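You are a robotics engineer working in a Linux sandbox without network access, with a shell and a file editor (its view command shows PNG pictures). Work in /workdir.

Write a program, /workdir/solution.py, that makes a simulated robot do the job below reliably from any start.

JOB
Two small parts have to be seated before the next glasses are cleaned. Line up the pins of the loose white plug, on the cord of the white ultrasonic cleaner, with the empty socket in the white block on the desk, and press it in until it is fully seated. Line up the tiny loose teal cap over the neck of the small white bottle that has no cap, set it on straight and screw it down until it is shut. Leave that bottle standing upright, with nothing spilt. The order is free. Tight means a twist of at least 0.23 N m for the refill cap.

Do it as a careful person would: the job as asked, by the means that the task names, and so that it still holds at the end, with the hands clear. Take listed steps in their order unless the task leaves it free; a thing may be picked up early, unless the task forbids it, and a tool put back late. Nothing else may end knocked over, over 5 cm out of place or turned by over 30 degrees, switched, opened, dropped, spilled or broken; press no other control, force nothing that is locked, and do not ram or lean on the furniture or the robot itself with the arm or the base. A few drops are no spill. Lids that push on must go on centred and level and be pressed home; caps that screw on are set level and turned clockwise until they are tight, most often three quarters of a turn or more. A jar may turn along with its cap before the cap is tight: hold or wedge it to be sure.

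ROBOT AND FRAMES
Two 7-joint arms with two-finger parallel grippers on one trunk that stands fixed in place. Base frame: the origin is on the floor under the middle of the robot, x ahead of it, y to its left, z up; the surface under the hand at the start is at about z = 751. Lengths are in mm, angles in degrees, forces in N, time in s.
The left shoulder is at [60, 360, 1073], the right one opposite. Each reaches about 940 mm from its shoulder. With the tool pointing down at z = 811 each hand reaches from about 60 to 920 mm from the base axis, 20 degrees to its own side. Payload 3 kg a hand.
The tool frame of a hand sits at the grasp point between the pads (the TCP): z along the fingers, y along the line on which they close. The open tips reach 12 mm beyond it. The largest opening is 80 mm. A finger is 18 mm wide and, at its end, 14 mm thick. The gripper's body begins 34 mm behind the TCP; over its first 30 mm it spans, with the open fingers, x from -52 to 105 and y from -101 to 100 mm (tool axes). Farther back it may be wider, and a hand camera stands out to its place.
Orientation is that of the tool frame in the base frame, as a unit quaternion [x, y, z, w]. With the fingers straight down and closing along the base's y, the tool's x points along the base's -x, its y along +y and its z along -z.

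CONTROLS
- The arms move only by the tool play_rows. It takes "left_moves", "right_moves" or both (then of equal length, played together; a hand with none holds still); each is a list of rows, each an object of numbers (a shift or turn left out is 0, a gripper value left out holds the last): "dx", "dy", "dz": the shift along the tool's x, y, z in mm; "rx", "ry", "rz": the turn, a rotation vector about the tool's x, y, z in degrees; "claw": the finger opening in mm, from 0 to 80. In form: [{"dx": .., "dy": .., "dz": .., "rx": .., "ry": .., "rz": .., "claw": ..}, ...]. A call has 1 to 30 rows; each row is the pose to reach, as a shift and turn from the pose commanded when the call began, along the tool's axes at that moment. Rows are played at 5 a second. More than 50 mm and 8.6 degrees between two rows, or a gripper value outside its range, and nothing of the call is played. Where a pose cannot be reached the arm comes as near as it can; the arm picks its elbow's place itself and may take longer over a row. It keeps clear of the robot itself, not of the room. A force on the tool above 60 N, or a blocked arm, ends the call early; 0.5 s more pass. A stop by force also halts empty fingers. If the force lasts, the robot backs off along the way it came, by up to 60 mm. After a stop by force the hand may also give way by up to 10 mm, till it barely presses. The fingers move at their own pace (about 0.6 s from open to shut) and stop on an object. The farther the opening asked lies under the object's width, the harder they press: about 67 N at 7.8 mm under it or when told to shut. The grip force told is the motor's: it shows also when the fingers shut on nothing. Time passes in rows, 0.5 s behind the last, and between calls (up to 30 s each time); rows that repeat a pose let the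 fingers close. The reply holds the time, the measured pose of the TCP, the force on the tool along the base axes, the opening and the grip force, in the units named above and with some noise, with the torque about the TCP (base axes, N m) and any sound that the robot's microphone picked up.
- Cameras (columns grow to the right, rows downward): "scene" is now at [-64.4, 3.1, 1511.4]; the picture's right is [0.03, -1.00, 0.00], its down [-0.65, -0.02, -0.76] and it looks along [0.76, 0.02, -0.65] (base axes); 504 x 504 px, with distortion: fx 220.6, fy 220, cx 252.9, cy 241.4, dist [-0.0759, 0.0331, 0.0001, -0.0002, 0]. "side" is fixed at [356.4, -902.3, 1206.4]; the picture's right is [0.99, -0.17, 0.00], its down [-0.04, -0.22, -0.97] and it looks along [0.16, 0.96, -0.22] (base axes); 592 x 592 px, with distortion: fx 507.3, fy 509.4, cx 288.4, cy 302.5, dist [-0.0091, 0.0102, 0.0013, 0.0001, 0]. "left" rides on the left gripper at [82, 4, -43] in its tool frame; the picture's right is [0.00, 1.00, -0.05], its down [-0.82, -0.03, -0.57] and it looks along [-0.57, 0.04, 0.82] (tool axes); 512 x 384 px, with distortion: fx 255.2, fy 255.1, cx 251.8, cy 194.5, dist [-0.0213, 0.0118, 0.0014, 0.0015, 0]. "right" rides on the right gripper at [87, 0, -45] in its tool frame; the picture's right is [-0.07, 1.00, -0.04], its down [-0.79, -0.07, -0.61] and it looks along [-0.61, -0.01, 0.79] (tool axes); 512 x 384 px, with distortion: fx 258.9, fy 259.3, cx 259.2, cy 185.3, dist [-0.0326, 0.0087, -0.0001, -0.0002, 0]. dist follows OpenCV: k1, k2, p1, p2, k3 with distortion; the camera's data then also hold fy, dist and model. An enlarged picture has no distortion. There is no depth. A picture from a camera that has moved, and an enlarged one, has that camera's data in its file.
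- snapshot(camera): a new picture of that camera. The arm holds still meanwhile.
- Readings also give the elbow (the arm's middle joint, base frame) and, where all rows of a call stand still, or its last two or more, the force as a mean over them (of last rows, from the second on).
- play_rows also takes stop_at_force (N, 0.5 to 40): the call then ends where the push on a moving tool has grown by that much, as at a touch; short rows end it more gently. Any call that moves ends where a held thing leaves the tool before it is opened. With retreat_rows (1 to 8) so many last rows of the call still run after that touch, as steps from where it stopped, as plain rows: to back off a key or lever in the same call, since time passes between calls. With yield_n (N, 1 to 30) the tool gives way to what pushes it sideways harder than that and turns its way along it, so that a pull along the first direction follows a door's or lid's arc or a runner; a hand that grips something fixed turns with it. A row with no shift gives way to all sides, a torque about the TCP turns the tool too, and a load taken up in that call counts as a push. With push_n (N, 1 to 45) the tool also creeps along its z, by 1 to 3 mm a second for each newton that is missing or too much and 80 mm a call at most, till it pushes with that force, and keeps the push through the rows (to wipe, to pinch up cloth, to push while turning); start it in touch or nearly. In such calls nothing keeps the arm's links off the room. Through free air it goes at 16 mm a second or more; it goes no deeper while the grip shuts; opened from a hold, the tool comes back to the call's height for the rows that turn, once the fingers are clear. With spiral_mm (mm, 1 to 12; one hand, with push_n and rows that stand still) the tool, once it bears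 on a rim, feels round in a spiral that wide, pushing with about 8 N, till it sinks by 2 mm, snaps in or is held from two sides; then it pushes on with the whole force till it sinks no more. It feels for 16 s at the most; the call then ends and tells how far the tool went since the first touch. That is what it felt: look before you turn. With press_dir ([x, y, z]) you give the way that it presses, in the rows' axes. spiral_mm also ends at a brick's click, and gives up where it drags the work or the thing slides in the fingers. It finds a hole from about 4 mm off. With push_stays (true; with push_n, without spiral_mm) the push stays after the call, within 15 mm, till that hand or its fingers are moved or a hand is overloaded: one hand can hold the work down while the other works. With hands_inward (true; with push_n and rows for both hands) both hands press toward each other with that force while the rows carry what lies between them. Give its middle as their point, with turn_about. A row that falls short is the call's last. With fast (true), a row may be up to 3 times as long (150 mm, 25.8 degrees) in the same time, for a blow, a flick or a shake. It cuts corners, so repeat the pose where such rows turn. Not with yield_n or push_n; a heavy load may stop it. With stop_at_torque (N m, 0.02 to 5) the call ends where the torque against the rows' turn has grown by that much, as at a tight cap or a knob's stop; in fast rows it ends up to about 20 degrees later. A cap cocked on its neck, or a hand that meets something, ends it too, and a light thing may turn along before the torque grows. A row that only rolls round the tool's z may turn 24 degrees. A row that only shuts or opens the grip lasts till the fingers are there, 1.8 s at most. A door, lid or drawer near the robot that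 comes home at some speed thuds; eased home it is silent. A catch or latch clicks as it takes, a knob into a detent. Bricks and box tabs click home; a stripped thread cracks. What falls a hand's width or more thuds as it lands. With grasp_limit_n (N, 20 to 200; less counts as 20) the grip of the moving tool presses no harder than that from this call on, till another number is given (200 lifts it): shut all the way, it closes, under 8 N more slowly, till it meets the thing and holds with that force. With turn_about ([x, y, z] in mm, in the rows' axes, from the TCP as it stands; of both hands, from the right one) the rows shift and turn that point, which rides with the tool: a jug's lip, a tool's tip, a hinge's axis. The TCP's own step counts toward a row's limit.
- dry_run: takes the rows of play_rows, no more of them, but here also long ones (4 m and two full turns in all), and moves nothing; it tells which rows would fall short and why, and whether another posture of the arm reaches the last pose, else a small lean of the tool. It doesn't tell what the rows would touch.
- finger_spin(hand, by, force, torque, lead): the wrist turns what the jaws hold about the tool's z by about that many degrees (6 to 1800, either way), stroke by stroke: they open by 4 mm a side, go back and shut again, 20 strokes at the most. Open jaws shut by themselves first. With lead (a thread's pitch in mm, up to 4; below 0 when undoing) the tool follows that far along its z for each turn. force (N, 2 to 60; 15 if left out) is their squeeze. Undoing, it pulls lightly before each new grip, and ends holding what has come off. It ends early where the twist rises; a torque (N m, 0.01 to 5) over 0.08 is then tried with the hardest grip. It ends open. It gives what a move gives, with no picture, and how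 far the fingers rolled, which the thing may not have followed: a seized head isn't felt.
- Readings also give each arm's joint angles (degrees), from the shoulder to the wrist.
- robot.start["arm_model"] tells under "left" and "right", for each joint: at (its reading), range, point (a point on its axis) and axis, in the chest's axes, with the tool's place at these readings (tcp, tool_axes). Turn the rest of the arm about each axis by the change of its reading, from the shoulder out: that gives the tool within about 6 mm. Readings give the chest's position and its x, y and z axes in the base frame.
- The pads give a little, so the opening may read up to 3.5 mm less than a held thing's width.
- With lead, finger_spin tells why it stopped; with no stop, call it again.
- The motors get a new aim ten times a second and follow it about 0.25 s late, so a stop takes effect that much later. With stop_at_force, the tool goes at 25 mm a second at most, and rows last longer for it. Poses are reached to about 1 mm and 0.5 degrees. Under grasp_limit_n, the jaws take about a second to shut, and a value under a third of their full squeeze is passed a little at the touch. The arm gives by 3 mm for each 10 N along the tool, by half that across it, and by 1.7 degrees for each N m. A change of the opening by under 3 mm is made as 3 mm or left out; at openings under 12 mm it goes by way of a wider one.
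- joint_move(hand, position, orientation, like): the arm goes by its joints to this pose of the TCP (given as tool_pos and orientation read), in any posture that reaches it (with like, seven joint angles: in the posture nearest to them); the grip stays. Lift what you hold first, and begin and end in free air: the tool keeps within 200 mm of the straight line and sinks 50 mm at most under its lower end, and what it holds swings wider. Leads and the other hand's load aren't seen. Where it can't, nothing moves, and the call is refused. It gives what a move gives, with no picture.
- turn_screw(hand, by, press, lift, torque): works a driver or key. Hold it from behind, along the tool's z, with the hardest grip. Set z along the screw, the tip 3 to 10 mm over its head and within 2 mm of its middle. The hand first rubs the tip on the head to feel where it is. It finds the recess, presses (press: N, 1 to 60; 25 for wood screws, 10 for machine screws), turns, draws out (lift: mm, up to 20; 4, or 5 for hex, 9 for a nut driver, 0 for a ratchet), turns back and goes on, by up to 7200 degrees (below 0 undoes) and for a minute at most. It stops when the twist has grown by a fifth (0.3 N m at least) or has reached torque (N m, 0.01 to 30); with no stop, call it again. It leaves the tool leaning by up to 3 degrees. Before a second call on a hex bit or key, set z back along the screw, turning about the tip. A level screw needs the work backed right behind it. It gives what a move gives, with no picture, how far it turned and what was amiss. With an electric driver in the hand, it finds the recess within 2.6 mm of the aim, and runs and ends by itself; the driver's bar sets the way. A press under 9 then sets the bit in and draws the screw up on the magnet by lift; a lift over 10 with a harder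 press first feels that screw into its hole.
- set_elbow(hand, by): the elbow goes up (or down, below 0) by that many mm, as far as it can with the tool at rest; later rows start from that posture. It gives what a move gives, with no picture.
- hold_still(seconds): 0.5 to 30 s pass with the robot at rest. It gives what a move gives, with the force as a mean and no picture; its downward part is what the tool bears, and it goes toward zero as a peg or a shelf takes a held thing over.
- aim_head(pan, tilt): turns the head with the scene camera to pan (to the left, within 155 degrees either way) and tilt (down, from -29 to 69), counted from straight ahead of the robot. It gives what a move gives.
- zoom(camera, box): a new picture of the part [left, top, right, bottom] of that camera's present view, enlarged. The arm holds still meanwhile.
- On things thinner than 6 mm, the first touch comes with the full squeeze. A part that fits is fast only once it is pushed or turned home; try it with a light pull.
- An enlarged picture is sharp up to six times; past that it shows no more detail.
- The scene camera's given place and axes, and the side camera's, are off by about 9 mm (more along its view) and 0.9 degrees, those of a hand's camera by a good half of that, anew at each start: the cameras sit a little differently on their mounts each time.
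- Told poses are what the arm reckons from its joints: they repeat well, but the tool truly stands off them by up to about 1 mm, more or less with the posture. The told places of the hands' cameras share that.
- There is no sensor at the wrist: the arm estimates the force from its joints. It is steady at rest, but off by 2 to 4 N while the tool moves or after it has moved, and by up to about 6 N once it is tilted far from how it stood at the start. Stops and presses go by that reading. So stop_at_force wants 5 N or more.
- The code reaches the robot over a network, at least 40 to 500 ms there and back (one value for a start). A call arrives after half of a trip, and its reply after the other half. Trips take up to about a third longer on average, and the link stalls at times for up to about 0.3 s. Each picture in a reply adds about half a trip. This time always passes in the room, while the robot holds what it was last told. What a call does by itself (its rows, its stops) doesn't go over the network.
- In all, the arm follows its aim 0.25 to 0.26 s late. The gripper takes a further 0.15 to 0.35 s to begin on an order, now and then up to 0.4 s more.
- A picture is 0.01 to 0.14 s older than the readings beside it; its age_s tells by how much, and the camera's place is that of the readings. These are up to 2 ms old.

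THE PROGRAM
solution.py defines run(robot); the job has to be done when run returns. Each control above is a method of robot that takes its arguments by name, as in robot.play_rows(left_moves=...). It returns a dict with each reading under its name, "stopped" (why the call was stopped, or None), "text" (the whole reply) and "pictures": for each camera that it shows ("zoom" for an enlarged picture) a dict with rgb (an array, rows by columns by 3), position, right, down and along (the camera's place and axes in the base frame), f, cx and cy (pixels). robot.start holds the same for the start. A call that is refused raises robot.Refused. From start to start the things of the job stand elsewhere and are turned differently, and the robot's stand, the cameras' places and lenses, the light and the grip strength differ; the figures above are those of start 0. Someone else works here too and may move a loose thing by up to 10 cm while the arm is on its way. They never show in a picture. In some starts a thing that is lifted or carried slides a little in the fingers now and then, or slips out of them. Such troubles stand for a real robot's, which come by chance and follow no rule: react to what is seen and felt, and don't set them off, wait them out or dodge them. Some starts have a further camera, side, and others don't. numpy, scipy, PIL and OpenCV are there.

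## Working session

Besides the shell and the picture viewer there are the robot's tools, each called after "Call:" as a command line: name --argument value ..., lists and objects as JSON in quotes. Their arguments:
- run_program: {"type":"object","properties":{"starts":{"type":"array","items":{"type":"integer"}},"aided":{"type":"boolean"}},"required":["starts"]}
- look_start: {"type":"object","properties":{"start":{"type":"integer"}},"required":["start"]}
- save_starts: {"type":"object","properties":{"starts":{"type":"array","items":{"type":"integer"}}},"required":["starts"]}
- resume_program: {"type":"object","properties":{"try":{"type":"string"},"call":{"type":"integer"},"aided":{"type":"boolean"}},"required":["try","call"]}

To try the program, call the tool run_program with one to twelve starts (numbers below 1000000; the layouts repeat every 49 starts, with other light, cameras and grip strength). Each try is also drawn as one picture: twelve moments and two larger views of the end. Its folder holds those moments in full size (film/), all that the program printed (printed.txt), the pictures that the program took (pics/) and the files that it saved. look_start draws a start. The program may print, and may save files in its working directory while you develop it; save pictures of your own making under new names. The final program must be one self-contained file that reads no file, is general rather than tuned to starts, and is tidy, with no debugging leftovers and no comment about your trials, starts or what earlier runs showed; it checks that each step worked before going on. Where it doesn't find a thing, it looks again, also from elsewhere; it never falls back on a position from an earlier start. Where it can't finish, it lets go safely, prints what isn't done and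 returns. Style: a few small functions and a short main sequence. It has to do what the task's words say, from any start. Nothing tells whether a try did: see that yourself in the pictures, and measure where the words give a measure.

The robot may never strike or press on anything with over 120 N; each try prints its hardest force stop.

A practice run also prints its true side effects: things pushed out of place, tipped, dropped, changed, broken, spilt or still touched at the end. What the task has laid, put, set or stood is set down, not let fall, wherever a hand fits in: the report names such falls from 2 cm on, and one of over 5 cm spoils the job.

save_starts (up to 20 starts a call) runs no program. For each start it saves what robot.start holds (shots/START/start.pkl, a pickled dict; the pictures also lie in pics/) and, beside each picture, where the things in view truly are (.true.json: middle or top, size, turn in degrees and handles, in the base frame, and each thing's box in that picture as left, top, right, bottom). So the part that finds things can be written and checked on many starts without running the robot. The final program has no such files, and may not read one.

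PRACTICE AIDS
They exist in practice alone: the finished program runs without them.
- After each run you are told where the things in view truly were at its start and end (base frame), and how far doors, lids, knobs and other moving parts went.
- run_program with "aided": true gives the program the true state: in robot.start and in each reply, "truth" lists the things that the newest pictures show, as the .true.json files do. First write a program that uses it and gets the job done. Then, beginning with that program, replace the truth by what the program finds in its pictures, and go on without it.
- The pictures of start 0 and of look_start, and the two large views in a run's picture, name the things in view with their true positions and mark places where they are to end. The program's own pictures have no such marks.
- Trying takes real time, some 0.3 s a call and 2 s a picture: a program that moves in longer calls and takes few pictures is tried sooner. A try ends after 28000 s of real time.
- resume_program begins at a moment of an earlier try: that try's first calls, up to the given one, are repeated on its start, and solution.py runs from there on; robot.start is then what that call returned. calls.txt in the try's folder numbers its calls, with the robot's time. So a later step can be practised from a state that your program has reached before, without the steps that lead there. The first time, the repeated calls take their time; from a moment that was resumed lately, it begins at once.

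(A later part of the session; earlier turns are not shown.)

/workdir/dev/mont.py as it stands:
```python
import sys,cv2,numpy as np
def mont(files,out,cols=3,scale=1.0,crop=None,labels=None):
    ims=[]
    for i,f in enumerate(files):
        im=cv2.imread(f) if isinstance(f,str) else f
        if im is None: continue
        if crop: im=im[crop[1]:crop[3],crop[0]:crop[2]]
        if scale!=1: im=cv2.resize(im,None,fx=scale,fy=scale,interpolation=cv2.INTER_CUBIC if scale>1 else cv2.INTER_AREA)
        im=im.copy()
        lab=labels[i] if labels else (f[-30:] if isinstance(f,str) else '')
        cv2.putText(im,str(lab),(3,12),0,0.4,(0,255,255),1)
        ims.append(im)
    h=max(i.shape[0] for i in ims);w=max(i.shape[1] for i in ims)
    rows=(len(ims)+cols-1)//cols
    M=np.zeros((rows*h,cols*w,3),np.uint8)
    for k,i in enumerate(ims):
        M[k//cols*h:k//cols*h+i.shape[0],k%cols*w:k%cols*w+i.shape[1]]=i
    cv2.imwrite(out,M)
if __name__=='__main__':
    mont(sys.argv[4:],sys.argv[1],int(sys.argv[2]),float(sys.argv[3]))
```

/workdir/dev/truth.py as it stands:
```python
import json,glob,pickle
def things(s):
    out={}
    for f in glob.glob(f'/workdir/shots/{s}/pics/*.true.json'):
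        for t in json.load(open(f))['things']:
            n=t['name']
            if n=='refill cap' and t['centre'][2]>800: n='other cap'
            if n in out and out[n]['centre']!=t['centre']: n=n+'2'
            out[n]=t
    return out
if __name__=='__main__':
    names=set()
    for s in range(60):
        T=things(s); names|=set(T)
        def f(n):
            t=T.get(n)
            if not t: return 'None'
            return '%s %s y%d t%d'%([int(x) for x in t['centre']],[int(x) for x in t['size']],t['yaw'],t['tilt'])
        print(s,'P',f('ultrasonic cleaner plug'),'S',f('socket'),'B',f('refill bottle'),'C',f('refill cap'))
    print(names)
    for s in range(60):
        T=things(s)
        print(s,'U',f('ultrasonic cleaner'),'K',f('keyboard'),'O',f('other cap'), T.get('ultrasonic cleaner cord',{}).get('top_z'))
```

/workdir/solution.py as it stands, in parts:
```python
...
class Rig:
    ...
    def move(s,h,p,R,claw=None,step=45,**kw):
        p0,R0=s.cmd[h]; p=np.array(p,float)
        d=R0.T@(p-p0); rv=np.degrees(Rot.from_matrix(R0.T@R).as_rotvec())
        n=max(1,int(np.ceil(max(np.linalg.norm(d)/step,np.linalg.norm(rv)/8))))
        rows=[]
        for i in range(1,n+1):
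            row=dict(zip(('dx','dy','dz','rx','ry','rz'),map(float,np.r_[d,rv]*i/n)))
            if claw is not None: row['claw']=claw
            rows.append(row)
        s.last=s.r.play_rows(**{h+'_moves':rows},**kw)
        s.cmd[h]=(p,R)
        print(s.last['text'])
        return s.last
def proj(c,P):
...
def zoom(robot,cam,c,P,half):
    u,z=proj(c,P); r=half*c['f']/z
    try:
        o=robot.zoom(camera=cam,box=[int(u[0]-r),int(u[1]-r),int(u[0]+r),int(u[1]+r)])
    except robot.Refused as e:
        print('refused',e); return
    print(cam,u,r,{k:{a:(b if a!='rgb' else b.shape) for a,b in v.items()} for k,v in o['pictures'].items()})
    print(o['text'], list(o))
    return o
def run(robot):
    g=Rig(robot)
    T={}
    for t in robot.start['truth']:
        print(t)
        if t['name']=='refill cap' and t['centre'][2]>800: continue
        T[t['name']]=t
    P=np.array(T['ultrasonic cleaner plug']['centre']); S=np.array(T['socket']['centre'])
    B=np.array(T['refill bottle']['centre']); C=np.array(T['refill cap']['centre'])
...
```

View /tmp/a.png

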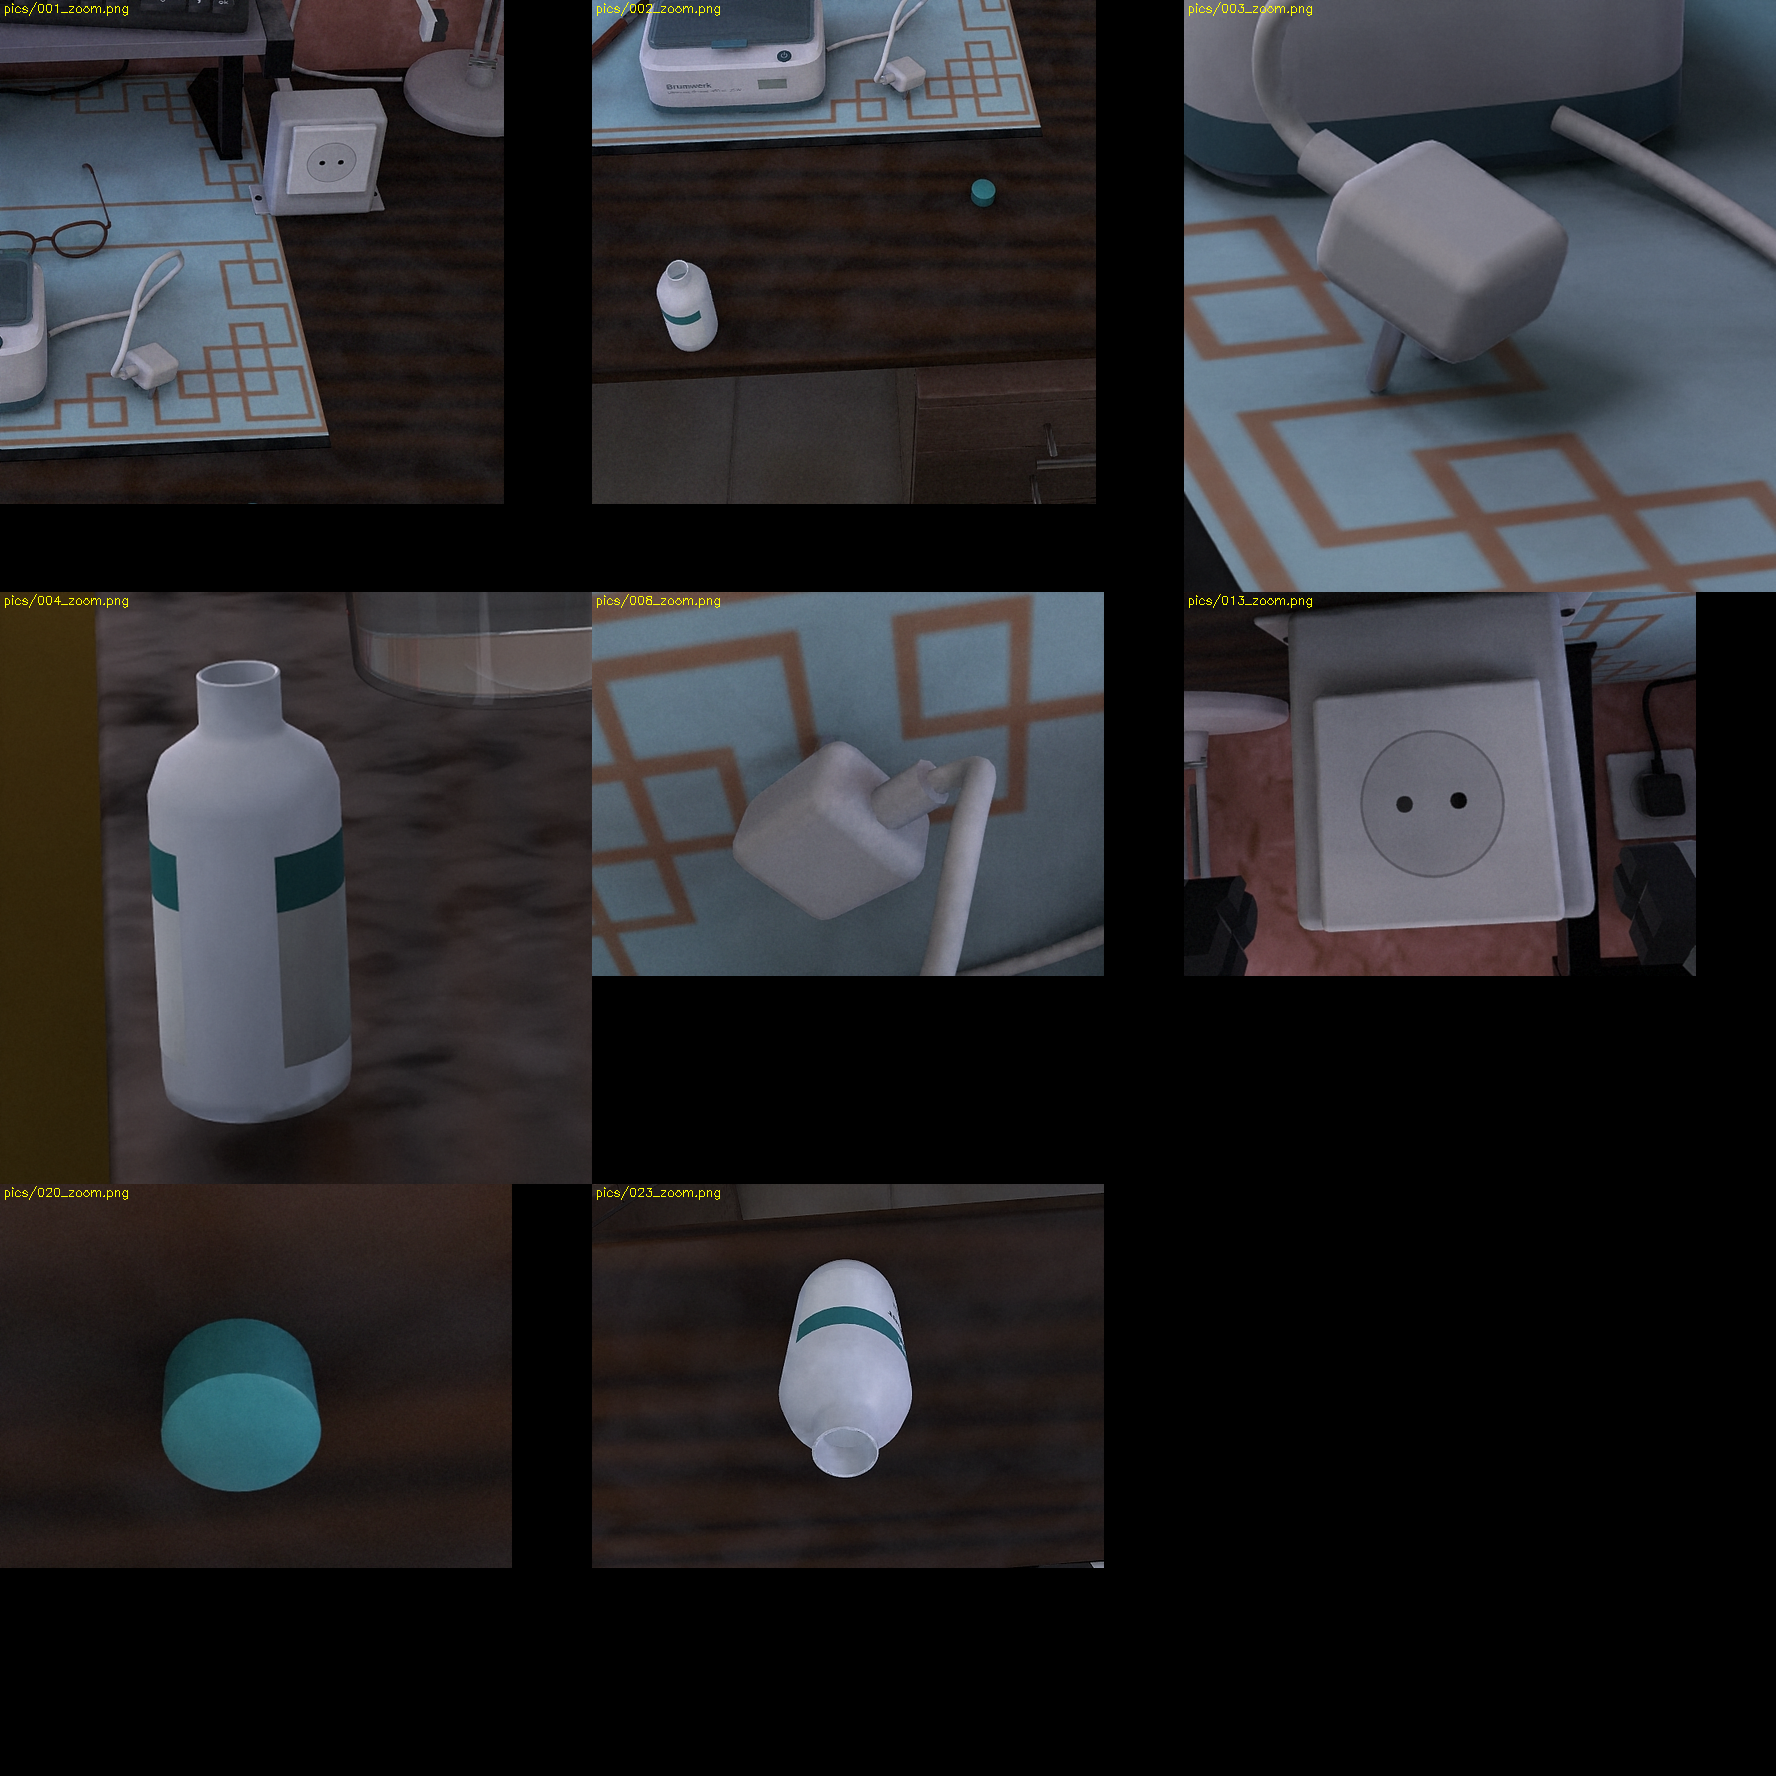

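```bash
cd /workdir/runs/005_start0 && python3 ../../dev/mont.py /tmp/a.png 3 1 pics/014_side.png pics/024_side.png pics/007_right.png pics/012_right.png pics/019_right.png pics/022_left.png; cd /workdir; ls shots/*/pics/000_side.png | wc -l; python3 - <<'E'
import pickle,numpy as np
for s in range(0,60,2):
    d=pickle.load(open(f'shots/{s}/start.pkl','rb'))
    P=d['pictures']
    print(s,d['head pan, tilt'],[(c,P[c]['rgb'].shape[:2],P[c]['f']) for c in P], P['scene']['position'],P['side']['position'] if 'side' in P else None, np.round(P['right']['position']-d['right_tool_pos']))
E
```

```text
60
0 [1.8, 40.3] [('scene', (504, 504), 220.6), ('right', (384, 512), 258.9), ('left', (384, 512), 255.2), ('side', (592, 592), 507.3)] [ -64.4    3.1 1511.4] [ 356.4 -902.3 1206.4] [-87.   0.  46.]
2 [-2.4, 45.4] [('scene', (504, 504), 253.7), ('right', (384, 512), 255.2), ('left', (384, 512), 253.4), ('side', (592, 592), 558.1)] [ -74.1   -3.8 1507.4] [ 528.3 -819.3 1264.1] [-92.   6.  48.]
4 [0.4, 47.9] [('scene', (504, 504), 255.1), ('right', (384, 512), 269.8), ('left', (384, 512), 251.8), ('side', (592, 592), 695.2)] [-7.6500e+01  6.0000e-01  1.5035e+03] [ 303.9  768.8 1148.9] [-89.  -4.  44.]
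6 [-7.0, 51.1] [('scene', (504, 504), 216.9), ('right', (384, 512), 298.2), ('left', (384, 512), 284.5), ('side', (592, 592), 477.0)] [ -80.6  -10.2 1498.6] [ 188.7 -797.9 1244. ] [-88.   6.  46.]
8 [2.2, 34.0] [('scene', (504, 504), 226.1), ('right', (384, 512), 324.1), ('left', (384, 512), 253.3), ('side', (592, 592), 663.0)] [ -64.9    3.7 1526.3] [ 153.4 -650.8 1149.8] [-86.   3.  44.]
10 [-0.9, 49.7] [('scene', (504, 504), 220.1), ('right', (384, 512), 309.5), ('left', (384, 512), 267.5), ('side', (592, 592), 550.3)] [-7.8500e+01 -1.3000e+00  1.5007e+03] [ 126.6 -766.7 1189.7] [-88.   1.  46.]
12 [2.3, 35.1] [('scene', (504, 504), 217.2), ('right', (384, 512), 290.2), ('left', (384, 512), 261.0), ('side', (592, 592), 528.1)] [ -65.6    3.9 1524.2] [ 109.3 -676.3 1350.4] [-87.  -2.  46.]
14 [1.3, 49.3] [('scene', (504, 504), 222.9), ('right', (384, 512), 270.2), ('left', (384, 512), 310.6), ('side', (592, 592), 605.5)] [ -78.     2.1 1501.4] [ 960.6 -681.8 1190.7] [-94.  -2.  48.]
16 [-13.5, 48.1] [('scene', (504, 504), 232.4), ('right', (384, 512), 276.8), ('left', (384, 512), 273.4), ('side', (592, 592), 621.1)] [ -79.1  -20.3 1503.2] [ 165.5 -823.1 1197.7] [-90.   4.  44.]
18 [9.4, 53.8] [('scene', (504, 504), 248.8), ('right', (384, 512), 304.7), ('left', (384, 512), 297.8), ('side', (592, 592), 508.1)] [ -84.3   13.3 1494.9] [ 280.3 -730.7 1283.4] [-85.  -5.  45.]
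20 [2.3, 37.9] [('scene', (504, 504), 250.6), ('right', (384, 512), 264.6), ('left', (384, 512), 274.0), ('side', (592, 592), 550.3)] [ -67.6    4.  1519.7] [ 283.5 -881.3 1148.2] [-91.   2.  49.]
22 [-8.0, 48.5] [('scene', (504, 504), 254.4), ('right', (384, 512), 259.8), ('left', (384, 512), 296.4), ('side', (592, 592), 515.4)] [ -78.1  -12.  1502.6] [ 302.5 -818.7 1270.2] [-86.  -7.  47.]
24 [-13.1, 44.4] [('scene', (504, 504), 265.2), ('right', (384, 512), 317.3), ('left', (384, 512), 301.9), ('side', (592, 592), 649.8)] [ -75.4  -20.7 1508.9] [ 725.6 -936.  1227. ] [-88.  -3.  44.]
26 [-7.9, 36.7] [('scene', (504, 504), 305.6), ('right', (384, 512), 298.4), ('left', (384, 512), 254.3), ('side', (592, 592), 515.0)] [ -67.6  -13.3 1521.6] [ 248.5 -823.1 1234.1] [-91.  -6.  49.]
28 [-0.3, 39.0] [('scene', (504, 504), 249.0), ('right', (384, 512), 296.9), ('left', (384, 512), 261.4), ('side', (592, 592), 606.5)] [-6.8400e+01 -6.0000e-01  1.5178e+03] [ 258.6  785.5 1154.7] [-90.  -2.  43.]
30 [-6.7, 38.3] [('scene', (504, 504), 244.8), ('right', (384, 512), 257.4), ('left', (384, 512), 248.7), ('side', (592, 592), 564.1)] [ -68.6  -11.3 1518.8] [ 514.8 -921.2 1249.6] [-94.   1.  48.]
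32 [-11.3, 36.0] [('scene', (504, 504), 271.5), ('right', (384, 512), 286.0), ('left', (384, 512), 274.7), ('side', (592, 592), 554.8)] [ -68.   -19.1 1522.8] [ 196.6 -803.9 1135.1] [-82.   4.  43.]
34 [-1.1, 48.1] [('scene', (504, 504), 270.7), ('right', (384, 512), 242.5), ('left', (384, 512), 237.0), ('side', (592, 592), 508.7)] [ -76.7   -1.7 1503.2] [ 265.  -793.3 1180.7] [-90.   2.  45.]
36 [-4.0, 36.7] [('scene', (504, 504), 278.0), ('right', (384, 512), 280.9), ('left', (384, 512), 248.8), ('side', (592, 592), 532.7)] [ -66.9   -6.7 1521.6] [ 212.  -799.2 1175. ] [-92.  -3.  45.]
38 [14.1, 46.7] [('scene', (504, 504), 240.9), ('right', (384, 512), 311.9), ('left', (384, 512), 282.6), ('side', (592, 592), 518.3)] [ -78.    21.6 1505.3] [ 427.7 -712.2 1332.8] [-85.   2.  43.]
40 [12.7, 39.2] [('scene', (504, 504), 265.6), ('right', (384, 512), 273.9), ('left', (384, 512), 266.6), ('side', (592, 592), 519.9)] [ -70.8   21.  1517.5] [ 297.2 -726.3 1254.4] [-85.  -2.  45.]
42 [10.2, 38.8] [('scene', (504, 504), 242.7), ('right', (384, 512), 269.2), ('left', (384, 512), 294.4), ('side', (592, 592), 535.4)] [ -69.7   17.  1518.1] [ 333.2 -728.5 1331.1] [-88.   4.  46.]
44 [6.3, 43.5] [('scene', (504, 504), 236.0), ('right', (384, 512), 292.3), ('left', (384, 512), 274.6), ('side', (592, 592), 527.3)] [ -72.8   10.2 1510.4] [ 363.6 -712.7 1272.3] [-87.  -2.  45.]
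46 [10.7, 38.8] [('scene', (504, 504), 225.0), ('right', (384, 512), 287.1), ('left', (384, 512), 260.5), ('side', (592, 592), 589.5)] [ -69.9   17.9 1518.1] [ 118.9 -601.3 1165.5] [-86.  -4.  48.]
48 [7.6, 44.0] [('scene', (504, 504), 267.4), ('right', (384, 512), 293.9), ('left', (384, 512), 239.0), ('side', (592, 592), 576.1)] [ -73.4   12.2 1509.6] [ 325.  -685.3 1315. ] [-84.   0.  43.]
50 [7.6, 49.9] [('scene', (504, 504), 286.3), ('right', (384, 512), 262.6), ('left', (384, 512), 264.6), ('side', (592, 592), 754.2)] [ -79.5   11.2 1500.4] [ 239.3 1166.3 1200. ] [-90.   2.  42.]
52 [-14.8, 41.0] [('scene', (504, 504), 206.7), ('right', (384, 512), 314.0), ('left', (384, 512), 268.7), ('side', (592, 592), 806.9)] [ -73.1  -24.  1514.5] [ -43.6 -621.1 1285.3] [-87.  -3.  48.]
54 [-13.5, 44.6] [('scene', (504, 504), 247.2), ('right', (384, 512), 283.4), ('left', (384, 512), 262.1), ('side', (592, 592), 619.4)] [ -75.7  -21.2 1508.6] [ 138.6  668.7 1151.3] [-87.   1.  44.]
56 [-0.6, 43.1] [('scene', (504, 504), 239.4), ('right', (384, 512), 293.3), ('left', (384, 512), 321.5), ('side', (592, 592), 541.6)] [-7.1800e+01 -9.0000e-01  1.5111e+03] [ 165.9 -752.2 1231.6] [-85.   3.  44.]
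58 [2.1, 35.9] [('scene', (504, 504), 236.6), ('right', (384, 512), 273.5), ('left', (384, 512), 289.8), ('side', (592, 592), 583.5)] [ -66.2    3.5 1523. ] [ 834.9 -844.6 1243.6] [-92.  -2.  44.]
```

View /tmp/a.png

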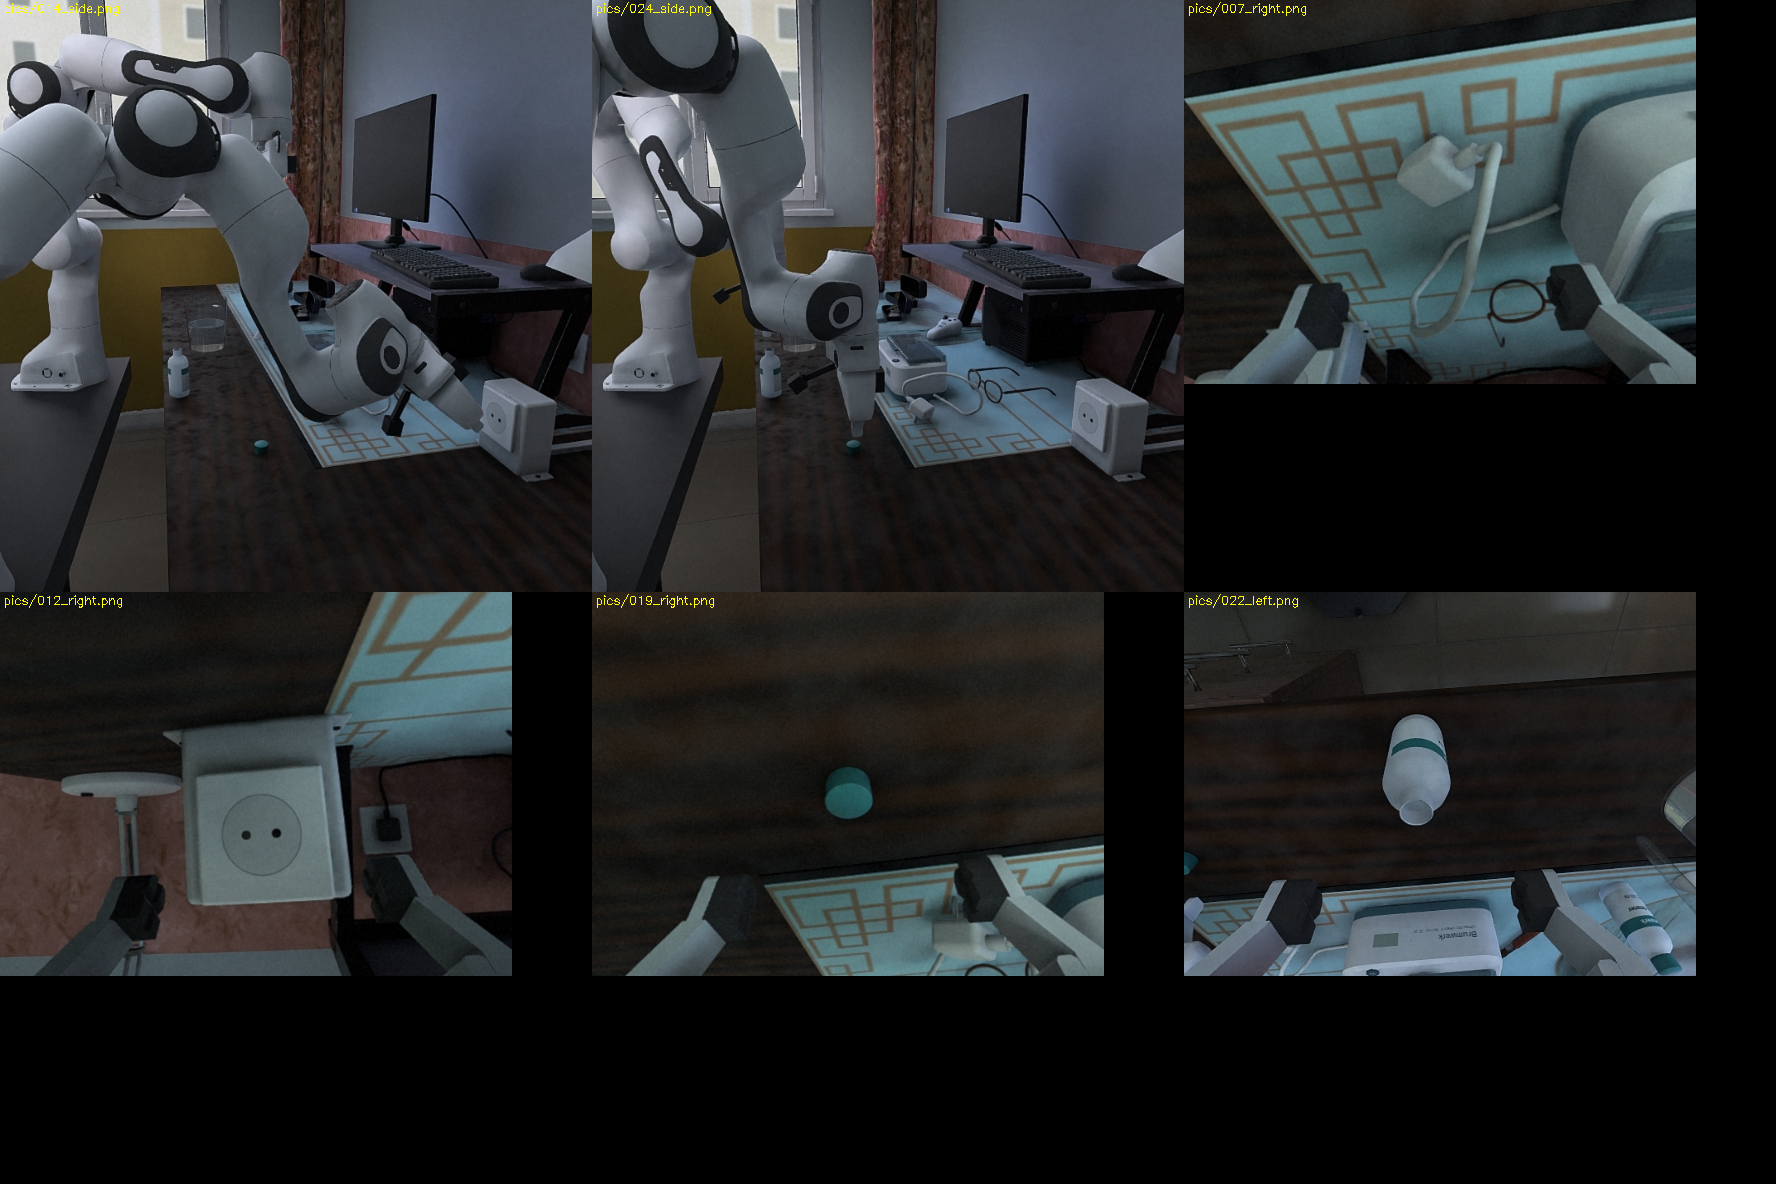

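View /workdir/runs/005_start0/film.png

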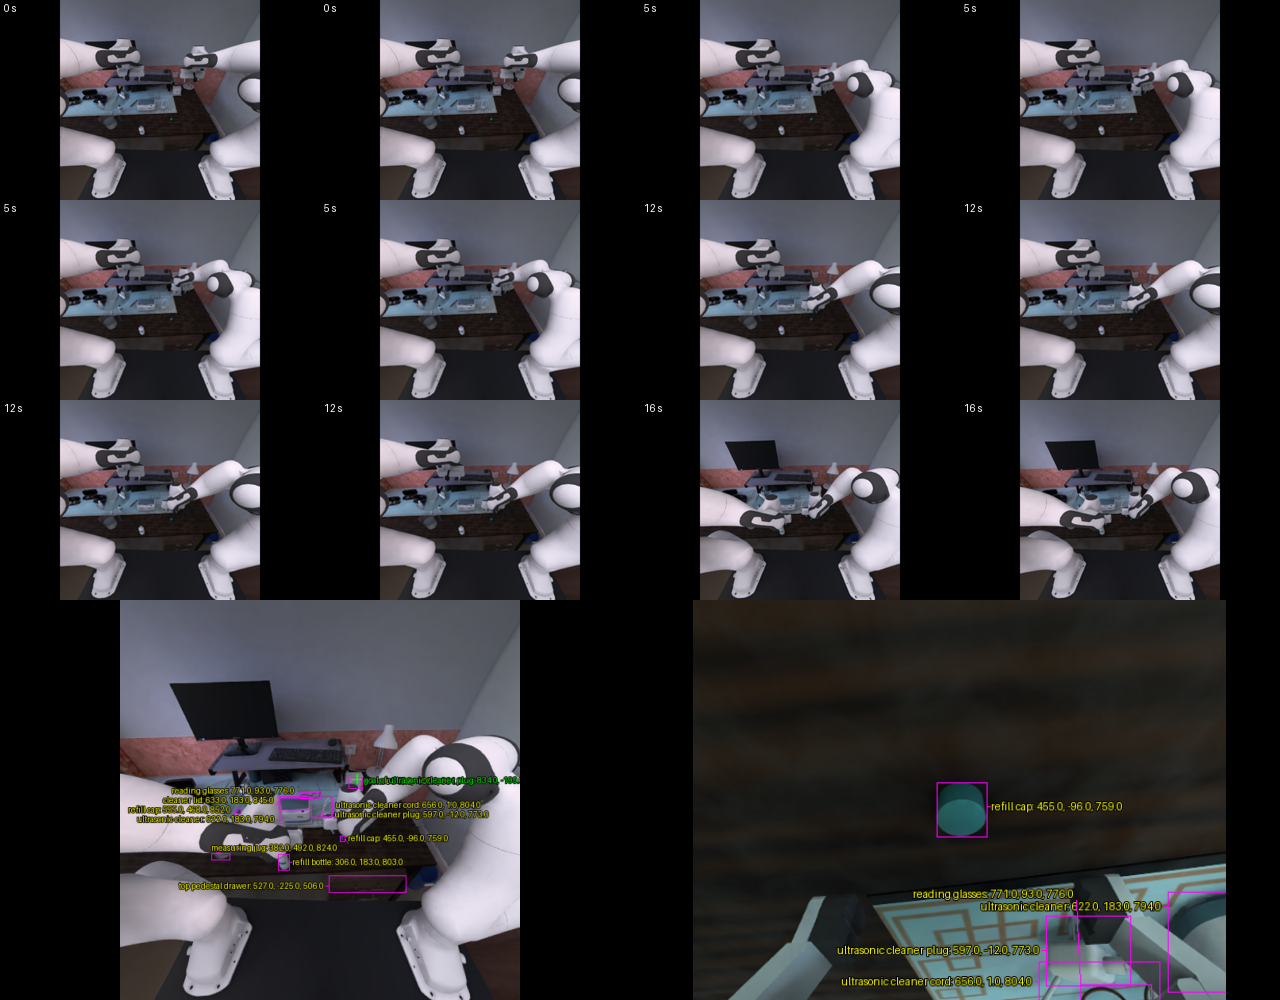

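```bash
cd /workdir && python3 - <<'E'
s=open('solution.py').read()
s=s[:s.index('def run(robot)')]
s=s.replace("        print(s.last['text'])\n","").replace("    print(o['text'], list(o))\n","").replace("    print(cam,u,r,{k:{a:(b if a!='rgb' else b.shape) for a,b in v.items()} for k,v in o['pictures'].items()})\n","")
open('dev/base0.py','w').write(s)
s+='''
import json
def run(robot):
    g=Rig(robot)
    D=np.diag([-1.,1,-1])
    g.move('right',[400,-480,1200],D)
    g.move('left',[400,480,1200],D)
    robot.aim_head(pan=0,tilt=45)
    o=robot.snapshot(camera='scene'); sc=o['pictures']['scene']
    T={}
    for t in robot.start['truth']+o['truth']:
        if t['name']=='refill cap' and t['centre'][2]>800: continue
        T[t['name']]=t
    P=np.array(T['ultrasonic cleaner plug']['centre']); S=np.array(T['socket']['centre'])
    B=np.array(T['refill bottle']['centre'])
    out=[o['truth']]
    out.append(zoom(robot,'scene',sc,[620,0,750],480)['truth'])
    out.append(zoom(robot,'scene',sc,S+[-120,130,-70],200)['truth'])
    out.append(zoom(robot,'scene',sc,S+[0,0,150],350)['truth'])
    out.append(zoom(robot,'scene',sc,S+[-430,250,-70],300)['truth'])
    sd=robot.start['pictures']['side']
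    zoom(robot,'side',sd,P,110)
    json.dump(out,open('truth.json','w'))
'''
open('solution.py','w').write(s)
E
```

```text
(no output)
```

Call:
run_program --starts '[0,1,2,10,33,36]' --aided true

```text
start 0: the program ran to its end; ended at 6 s after 9 calls; force stops 0; side effects: none; picture: runs/006_start0/film.png
truly, at the start (base frame, mm): ultrasonic cleaner plug middle [597.0, -12.0, 773.0], turned -139.0 degrees; socket middle [845.0, -198.0, 831.0], turned -86.0 degrees; refill bottle middle [306.0, 183.0, 803.0], turned 168.0 degrees; cleaner lid middle [633.0, 183.0, 845.0], turned to -0.0 degrees (shut 0.0, open 98.0); keyboard middle [834.0, 110.0, 1041.0], turned -95.0 degrees; cleaner start button middle [576.0, 119.0, 835.0], slid to -0.0 (shut 0.0, open 2.0); refill cap middle [555.0, 468.0, 852.0], turned -111.0 degrees; ultrasonic cleaner middle [622.0, 183.0, 794.0], turned -86.0 degrees; ultrasonic cleaner cord middle [656.0, 1.0, 804.0]; refill cap middle [455.0, -96.0, 759.0], turned -89.0 degrees
truly, at the end (base frame, mm): ultrasonic cleaner plug middle [597.0, -12.0, 773.0], turned -139.0 degrees; socket middle [845.0, -198.0, 831.0], turned -86.0 degrees; refill bottle middle [306.0, 183.0, 803.0], turned 168.0 degrees; refill cap middle [555.0, 468.0, 852.0], turned -111.0 degrees; measuring jug middle [382.0, 492.0, 824.0], turned -65.0 degrees; empty refill bottle middle [555.0, 468.0, 805.0], turned -111.0 degrees
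truly, parts that move: cleaner lid turns from 0 (shut) to 98 (open) degrees: -0 at the start, -0 to -0 on the way, -0 at the end; cleaner start button slides from 0 (shut) to 2 (open) mm: -0 at the start, -0 to -0 on the way, -0 at the end

start 1: the program ran to its end; ended at 10 s after 9 calls; force stops 0; side effects: none; picture: runs/006_start1/film.png
truly, at the start (base frame, mm): ultrasonic cleaner plug middle [860.0, -31.0, 765.0], turned 84.0 degrees; socket middle [861.0, -240.0, 824.0], turned -88.0 degrees; refill bottle middle [355.0, 170.0, 796.0], turned 70.0 degrees; refill cap middle [465.0, -137.0, 752.0], turned -48.0 degrees; cleaner lid middle [662.0, 148.0, 838.0], turned to -0.0 degrees (shut 0.0, open 98.0); keyboard middle [891.0, 73.0, 1033.0], turned -102.0 degrees; cleaner start button middle [603.0, 86.0, 828.0], slid to -0.0 (shut 0.0, open 2.0); refill cap middle [577.0, 440.0, 845.0], turned -120.0 degrees; ultrasonic cleaner middle [651.0, 148.0, 787.0], turned -88.0 degrees; empty refill bottle middle [577.0, 440.0, 798.0], turned -120.0 degrees; monitor screen middle [947.0, 479.0, 1252.0], turned to -0.0 degrees (shut 0.0, open 15.0)
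truly, at the end (base frame, mm): ultrasonic cleaner plug middle [860.0, -31.0, 765.0], turned 84.0 degrees; socket middle [861.0, -240.0, 824.0], turned -88.0 degrees; refill bottle middle [355.0, 170.0, 796.0], turned 70.0 degrees; measuring jug middle [434.0, 526.0, 817.0], turned -88.0 degrees; refill cap middle [577.0, 440.0, 845.0], turned -120.0 degrees; empty refill bottle middle [577.0, 440.0, 798.0], turned -120.0 degrees
truly, parts that move: cleaner lid turns from 0 (shut) to 98 (open) degrees: -0 at the start, -0 to -0 on the way, -0 at the end; cleaner start button slides from 0 (shut) to 2 (open) mm: -0 at the start, -0 to -0 on the way, -0 at the end; monitor screen turns from 0 (shut) to 15 (open) degrees: -0 at the start, -0 to -0 on the way, -0 at the end

start 2: the program ran to its end; ended at 10 s after 9 calls; force stops 0; side effects: none; picture: runs/006_start2/film.png
truly, at the start (base frame, mm): ultrasonic cleaner plug middle [808.0, -42.0, 762.0], turned -54.0 degrees; socket middle [806.0, -154.0, 821.0], turned -88.0 degrees; refill bottle middle [455.0, 114.0, 793.0], turned 151.0 degrees; keyboard middle [791.0, 160.0, 1031.0], turned -85.0 degrees; cleaner start button middle [549.0, 174.0, 825.0], slid to -0.0 (shut 0.0, open 2.0); cleaner lid middle [608.0, 236.0, 834.0], turned to -0.0 degrees (shut 0.0, open 98.0); ultrasonic cleaner middle [597.0, 235.0, 783.0], turned -88.0 degrees; reading glasses middle [745.0, 140.0, 764.0], turned -80.0 degrees
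truly, at the end (base frame, mm): ultrasonic cleaner plug middle [808.0, -42.0, 762.0], turned -54.0 degrees; socket middle [806.0, -154.0, 821.0], turned -88.0 degrees; refill bottle middle [455.0, 114.0, 793.0], turned 151.0 degrees; refill cap middle [534.0, 543.0, 842.0], turned -76.0 degrees; measuring jug middle [381.0, 615.0, 813.0], turned -88.0 degrees; empty refill bottle middle [534.0, 543.0, 794.0], turned -76.0 degrees
truly, parts that move: cleaner start button slides from 0 (shut) to 2 (open) mm: -0 at the start, -0 to -0 on the way, -0 at the end; cleaner lid turns from 0 (shut) to 98 (open) degrees: -0 at the start, -0 to -0 on the way, -0 at the end

start 10: the program ran to its end; ended at 7 s after 9 calls; force stops 0; side effects: none; picture: runs/006_start10/film.png
truly, at the start (base frame, mm): ultrasonic cleaner plug middle [657.0, -86.0, 767.0], turned 144.0 degrees; socket middle [801.0, -198.0, 824.0], turned -90.0 degrees; refill bottle middle [457.0, 94.0, 796.0], turned -110.0 degrees; keyboard middle [795.0, 127.0, 1033.0], turned -88.0 degrees; cleaner lid middle [617.0, 198.0, 837.0], turned to -0.0 degrees (shut 0.0, open 98.0); cleaner start button middle [555.0, 138.0, 828.0], slid to -0.0 (shut 0.0, open 2.0); ultrasonic cleaner middle [606.0, 198.0, 786.0], turned -90.0 degrees; refill cap middle [545.0, 510.0, 845.0], turned -83.0 degrees; reading glasses middle [749.0, 98.0, 768.0], turned -82.0 degrees; refill cap middle [418.0, -90.0, 751.0], turned -124.0 degrees
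truly, at the end (base frame, mm): ultrasonic cleaner plug middle [657.0, -86.0, 767.0], turned 144.0 degrees; socket middle [801.0, -198.0, 824.0], turned -90.0 degrees; refill bottle middle [457.0, 94.0, 796.0], turned -110.0 degrees; refill cap middle [545.0, 510.0, 845.0], turned -83.0 degrees; measuring jug middle [366.0, 579.0, 816.0], turned -34.0 degrees; empty refill bottle middle [545.0, 510.0, 797.0], turned -83.0 degrees
truly, parts that move: cleaner lid turns from 0 (shut) to 98 (open) degrees: -0 at the start, -0 to -0 on the way, -0 at the end; cleaner start button slides from 0 (shut) to 2 (open) mm: -0 at the start, -0 to -0 on the way, -0 at the end

start 33: the program ran to its end; ended at 9 s after 9 calls; force stops 0; side effects: none; picture: runs/006_start33/film.png
truly, at the start (base frame, mm): ultrasonic cleaner plug middle [861.0, 45.0, 763.0], turned -115.0 degrees; socket middle [830.0, -145.0, 820.0], turned -90.0 degrees; refill bottle middle [387.0, 273.0, 792.0], turned 150.0 degrees; cleaner lid middle [647.0, 251.0, 833.0], turned to -0.0 degrees (shut 0.0, open 98.0); cleaner start button middle [585.0, 192.0, 824.0], slid to -0.0 (shut 0.0, open 2.0); keyboard middle [825.0, 180.0, 1029.0], turned -88.0 degrees; ultrasonic cleaner middle [636.0, 251.0, 783.0], turned -90.0 degrees; refill cap middle [591.0, 545.0, 841.0], turned -145.0 degrees; ultrasonic cleaner cord middle [724.0, 69.0, 802.0]; empty refill bottle middle [591.0, 545.0, 794.0], turned -145.0 degrees; reading glasses middle [777.0, 151.0, 763.0], turned -87.0 degrees; lens brush middle [726.0, 482.0, 748.0], turned -11.0 degrees; computer mouse middle [1016.0, 20.0, 1036.0], turned -126.0 degrees
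truly, at the end (base frame, mm): ultrasonic cleaner plug middle [861.0, 45.0, 763.0], turned -115.0 degrees; socket middle [830.0, -145.0, 820.0], turned -90.0 degrees; refill bottle middle [387.0, 273.0, 792.0], turned 150.0 degrees; refill cap middle [591.0, 545.0, 841.0], turned -145.0 degrees; measuring jug middle [429.0, 675.0, 813.0], turned -97.0 degrees
truly, parts that move: cleaner lid turns from 0 (shut) to 98 (open) degrees: -0 at the start, -0 to -0 on the way, -0 at the end; cleaner start button slides from 0 (shut) to 2 (open) mm: -0 at the start, -0 to -0 on the way, -0 at the end

start 36: the program ran to its end; ended at 6 s after 9 calls; force stops 0; side effects: none; picture: runs/006_start36/film.png
truly, at the start (base frame, mm): ultrasonic cleaner plug middle [700.0, -90.0, 767.0], turned -58.0 degrees; socket middle [924.0, -294.0, 828.0], turned -96.0 degrees; refill bottle middle [580.0, 120.0, 800.0], turned -47.0 degrees; cleaner start button middle [713.0, 65.0, 832.0], slid to -0.0 (shut 0.0, open 2.0); cleaner lid middle [781.0, 118.0, 841.0], turned to -0.0 degrees (shut 0.0, open 98.0); ultrasonic cleaner middle [770.0, 120.0, 790.0], turned -96.0 degrees; refill cap middle [565.0, -131.0, 755.0], turned -38.0 degrees; keyboard middle [951.0, 30.0, 1037.0], turned -94.0 degrees; refill cap middle [745.0, 414.0, 849.0], turned -135.0 degrees; empty refill bottle middle [745.0, 414.0, 801.0], turned -135.0 degrees; ultrasonic cleaner cord middle [743.0, -115.0, 771.0]
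truly, at the end (base frame, mm): ultrasonic cleaner plug middle [700.0, -90.0, 767.0], turned -58.0 degrees; socket middle [924.0, -294.0, 828.0], turned -96.0 degrees; refill bottle middle [580.0, 120.0, 800.0], turned -47.0 degrees; measuring jug middle [607.0, 525.0, 820.0], turned -96.0 degrees
truly, parts that move: cleaner start button slides from 0 (shut) to 2 (open) mm: -0 at the start, -0 to -0 on the way, -0 at the end; cleaner lid turns from 0 (shut) to 98 (open) degrees: -0 at the start, -0 to -0 on the way, -0 at the end
```

```bash
cd /workdir; ls runs runs/*start36 runs/*start36/pics
```

```text
runs:
002_start1
005_start0
006_start0
006_start1
006_start10
006_start2
006_start33
006_start36

runs/006_start36:
calls.txt
film
film.png
pics
printed.txt
solution.py
truth.json

runs/006_start36/pics:
000_left.json
000_left.png
000_right.json
000_right.png
000_scene.json
000_scene.png
000_side.json
000_side.png
005_scene.json
005_scene.png
006_zoom.json
006_zoom.png
007_zoom.json
007_zoom.png
008_zoom.json
008_zoom.png
009_zoom.json
009_zoom.png
010_zoom.json
010_zoom.png
```

```bash
cd /workdir/runs && python3 ../dev/mont.py /tmp/a.png 4 0.85 006_start{1,2,10,33,36}/pics/{007,010}_zoom.png 006_start{1,2}/pics/008_zoom.png; python3 ../dev/mont.py /tmp/b.png 3 1 006_start{0,36}/pics/{005_scene,006_zoom,009_zoom}.png
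```

```text
(no output)
```

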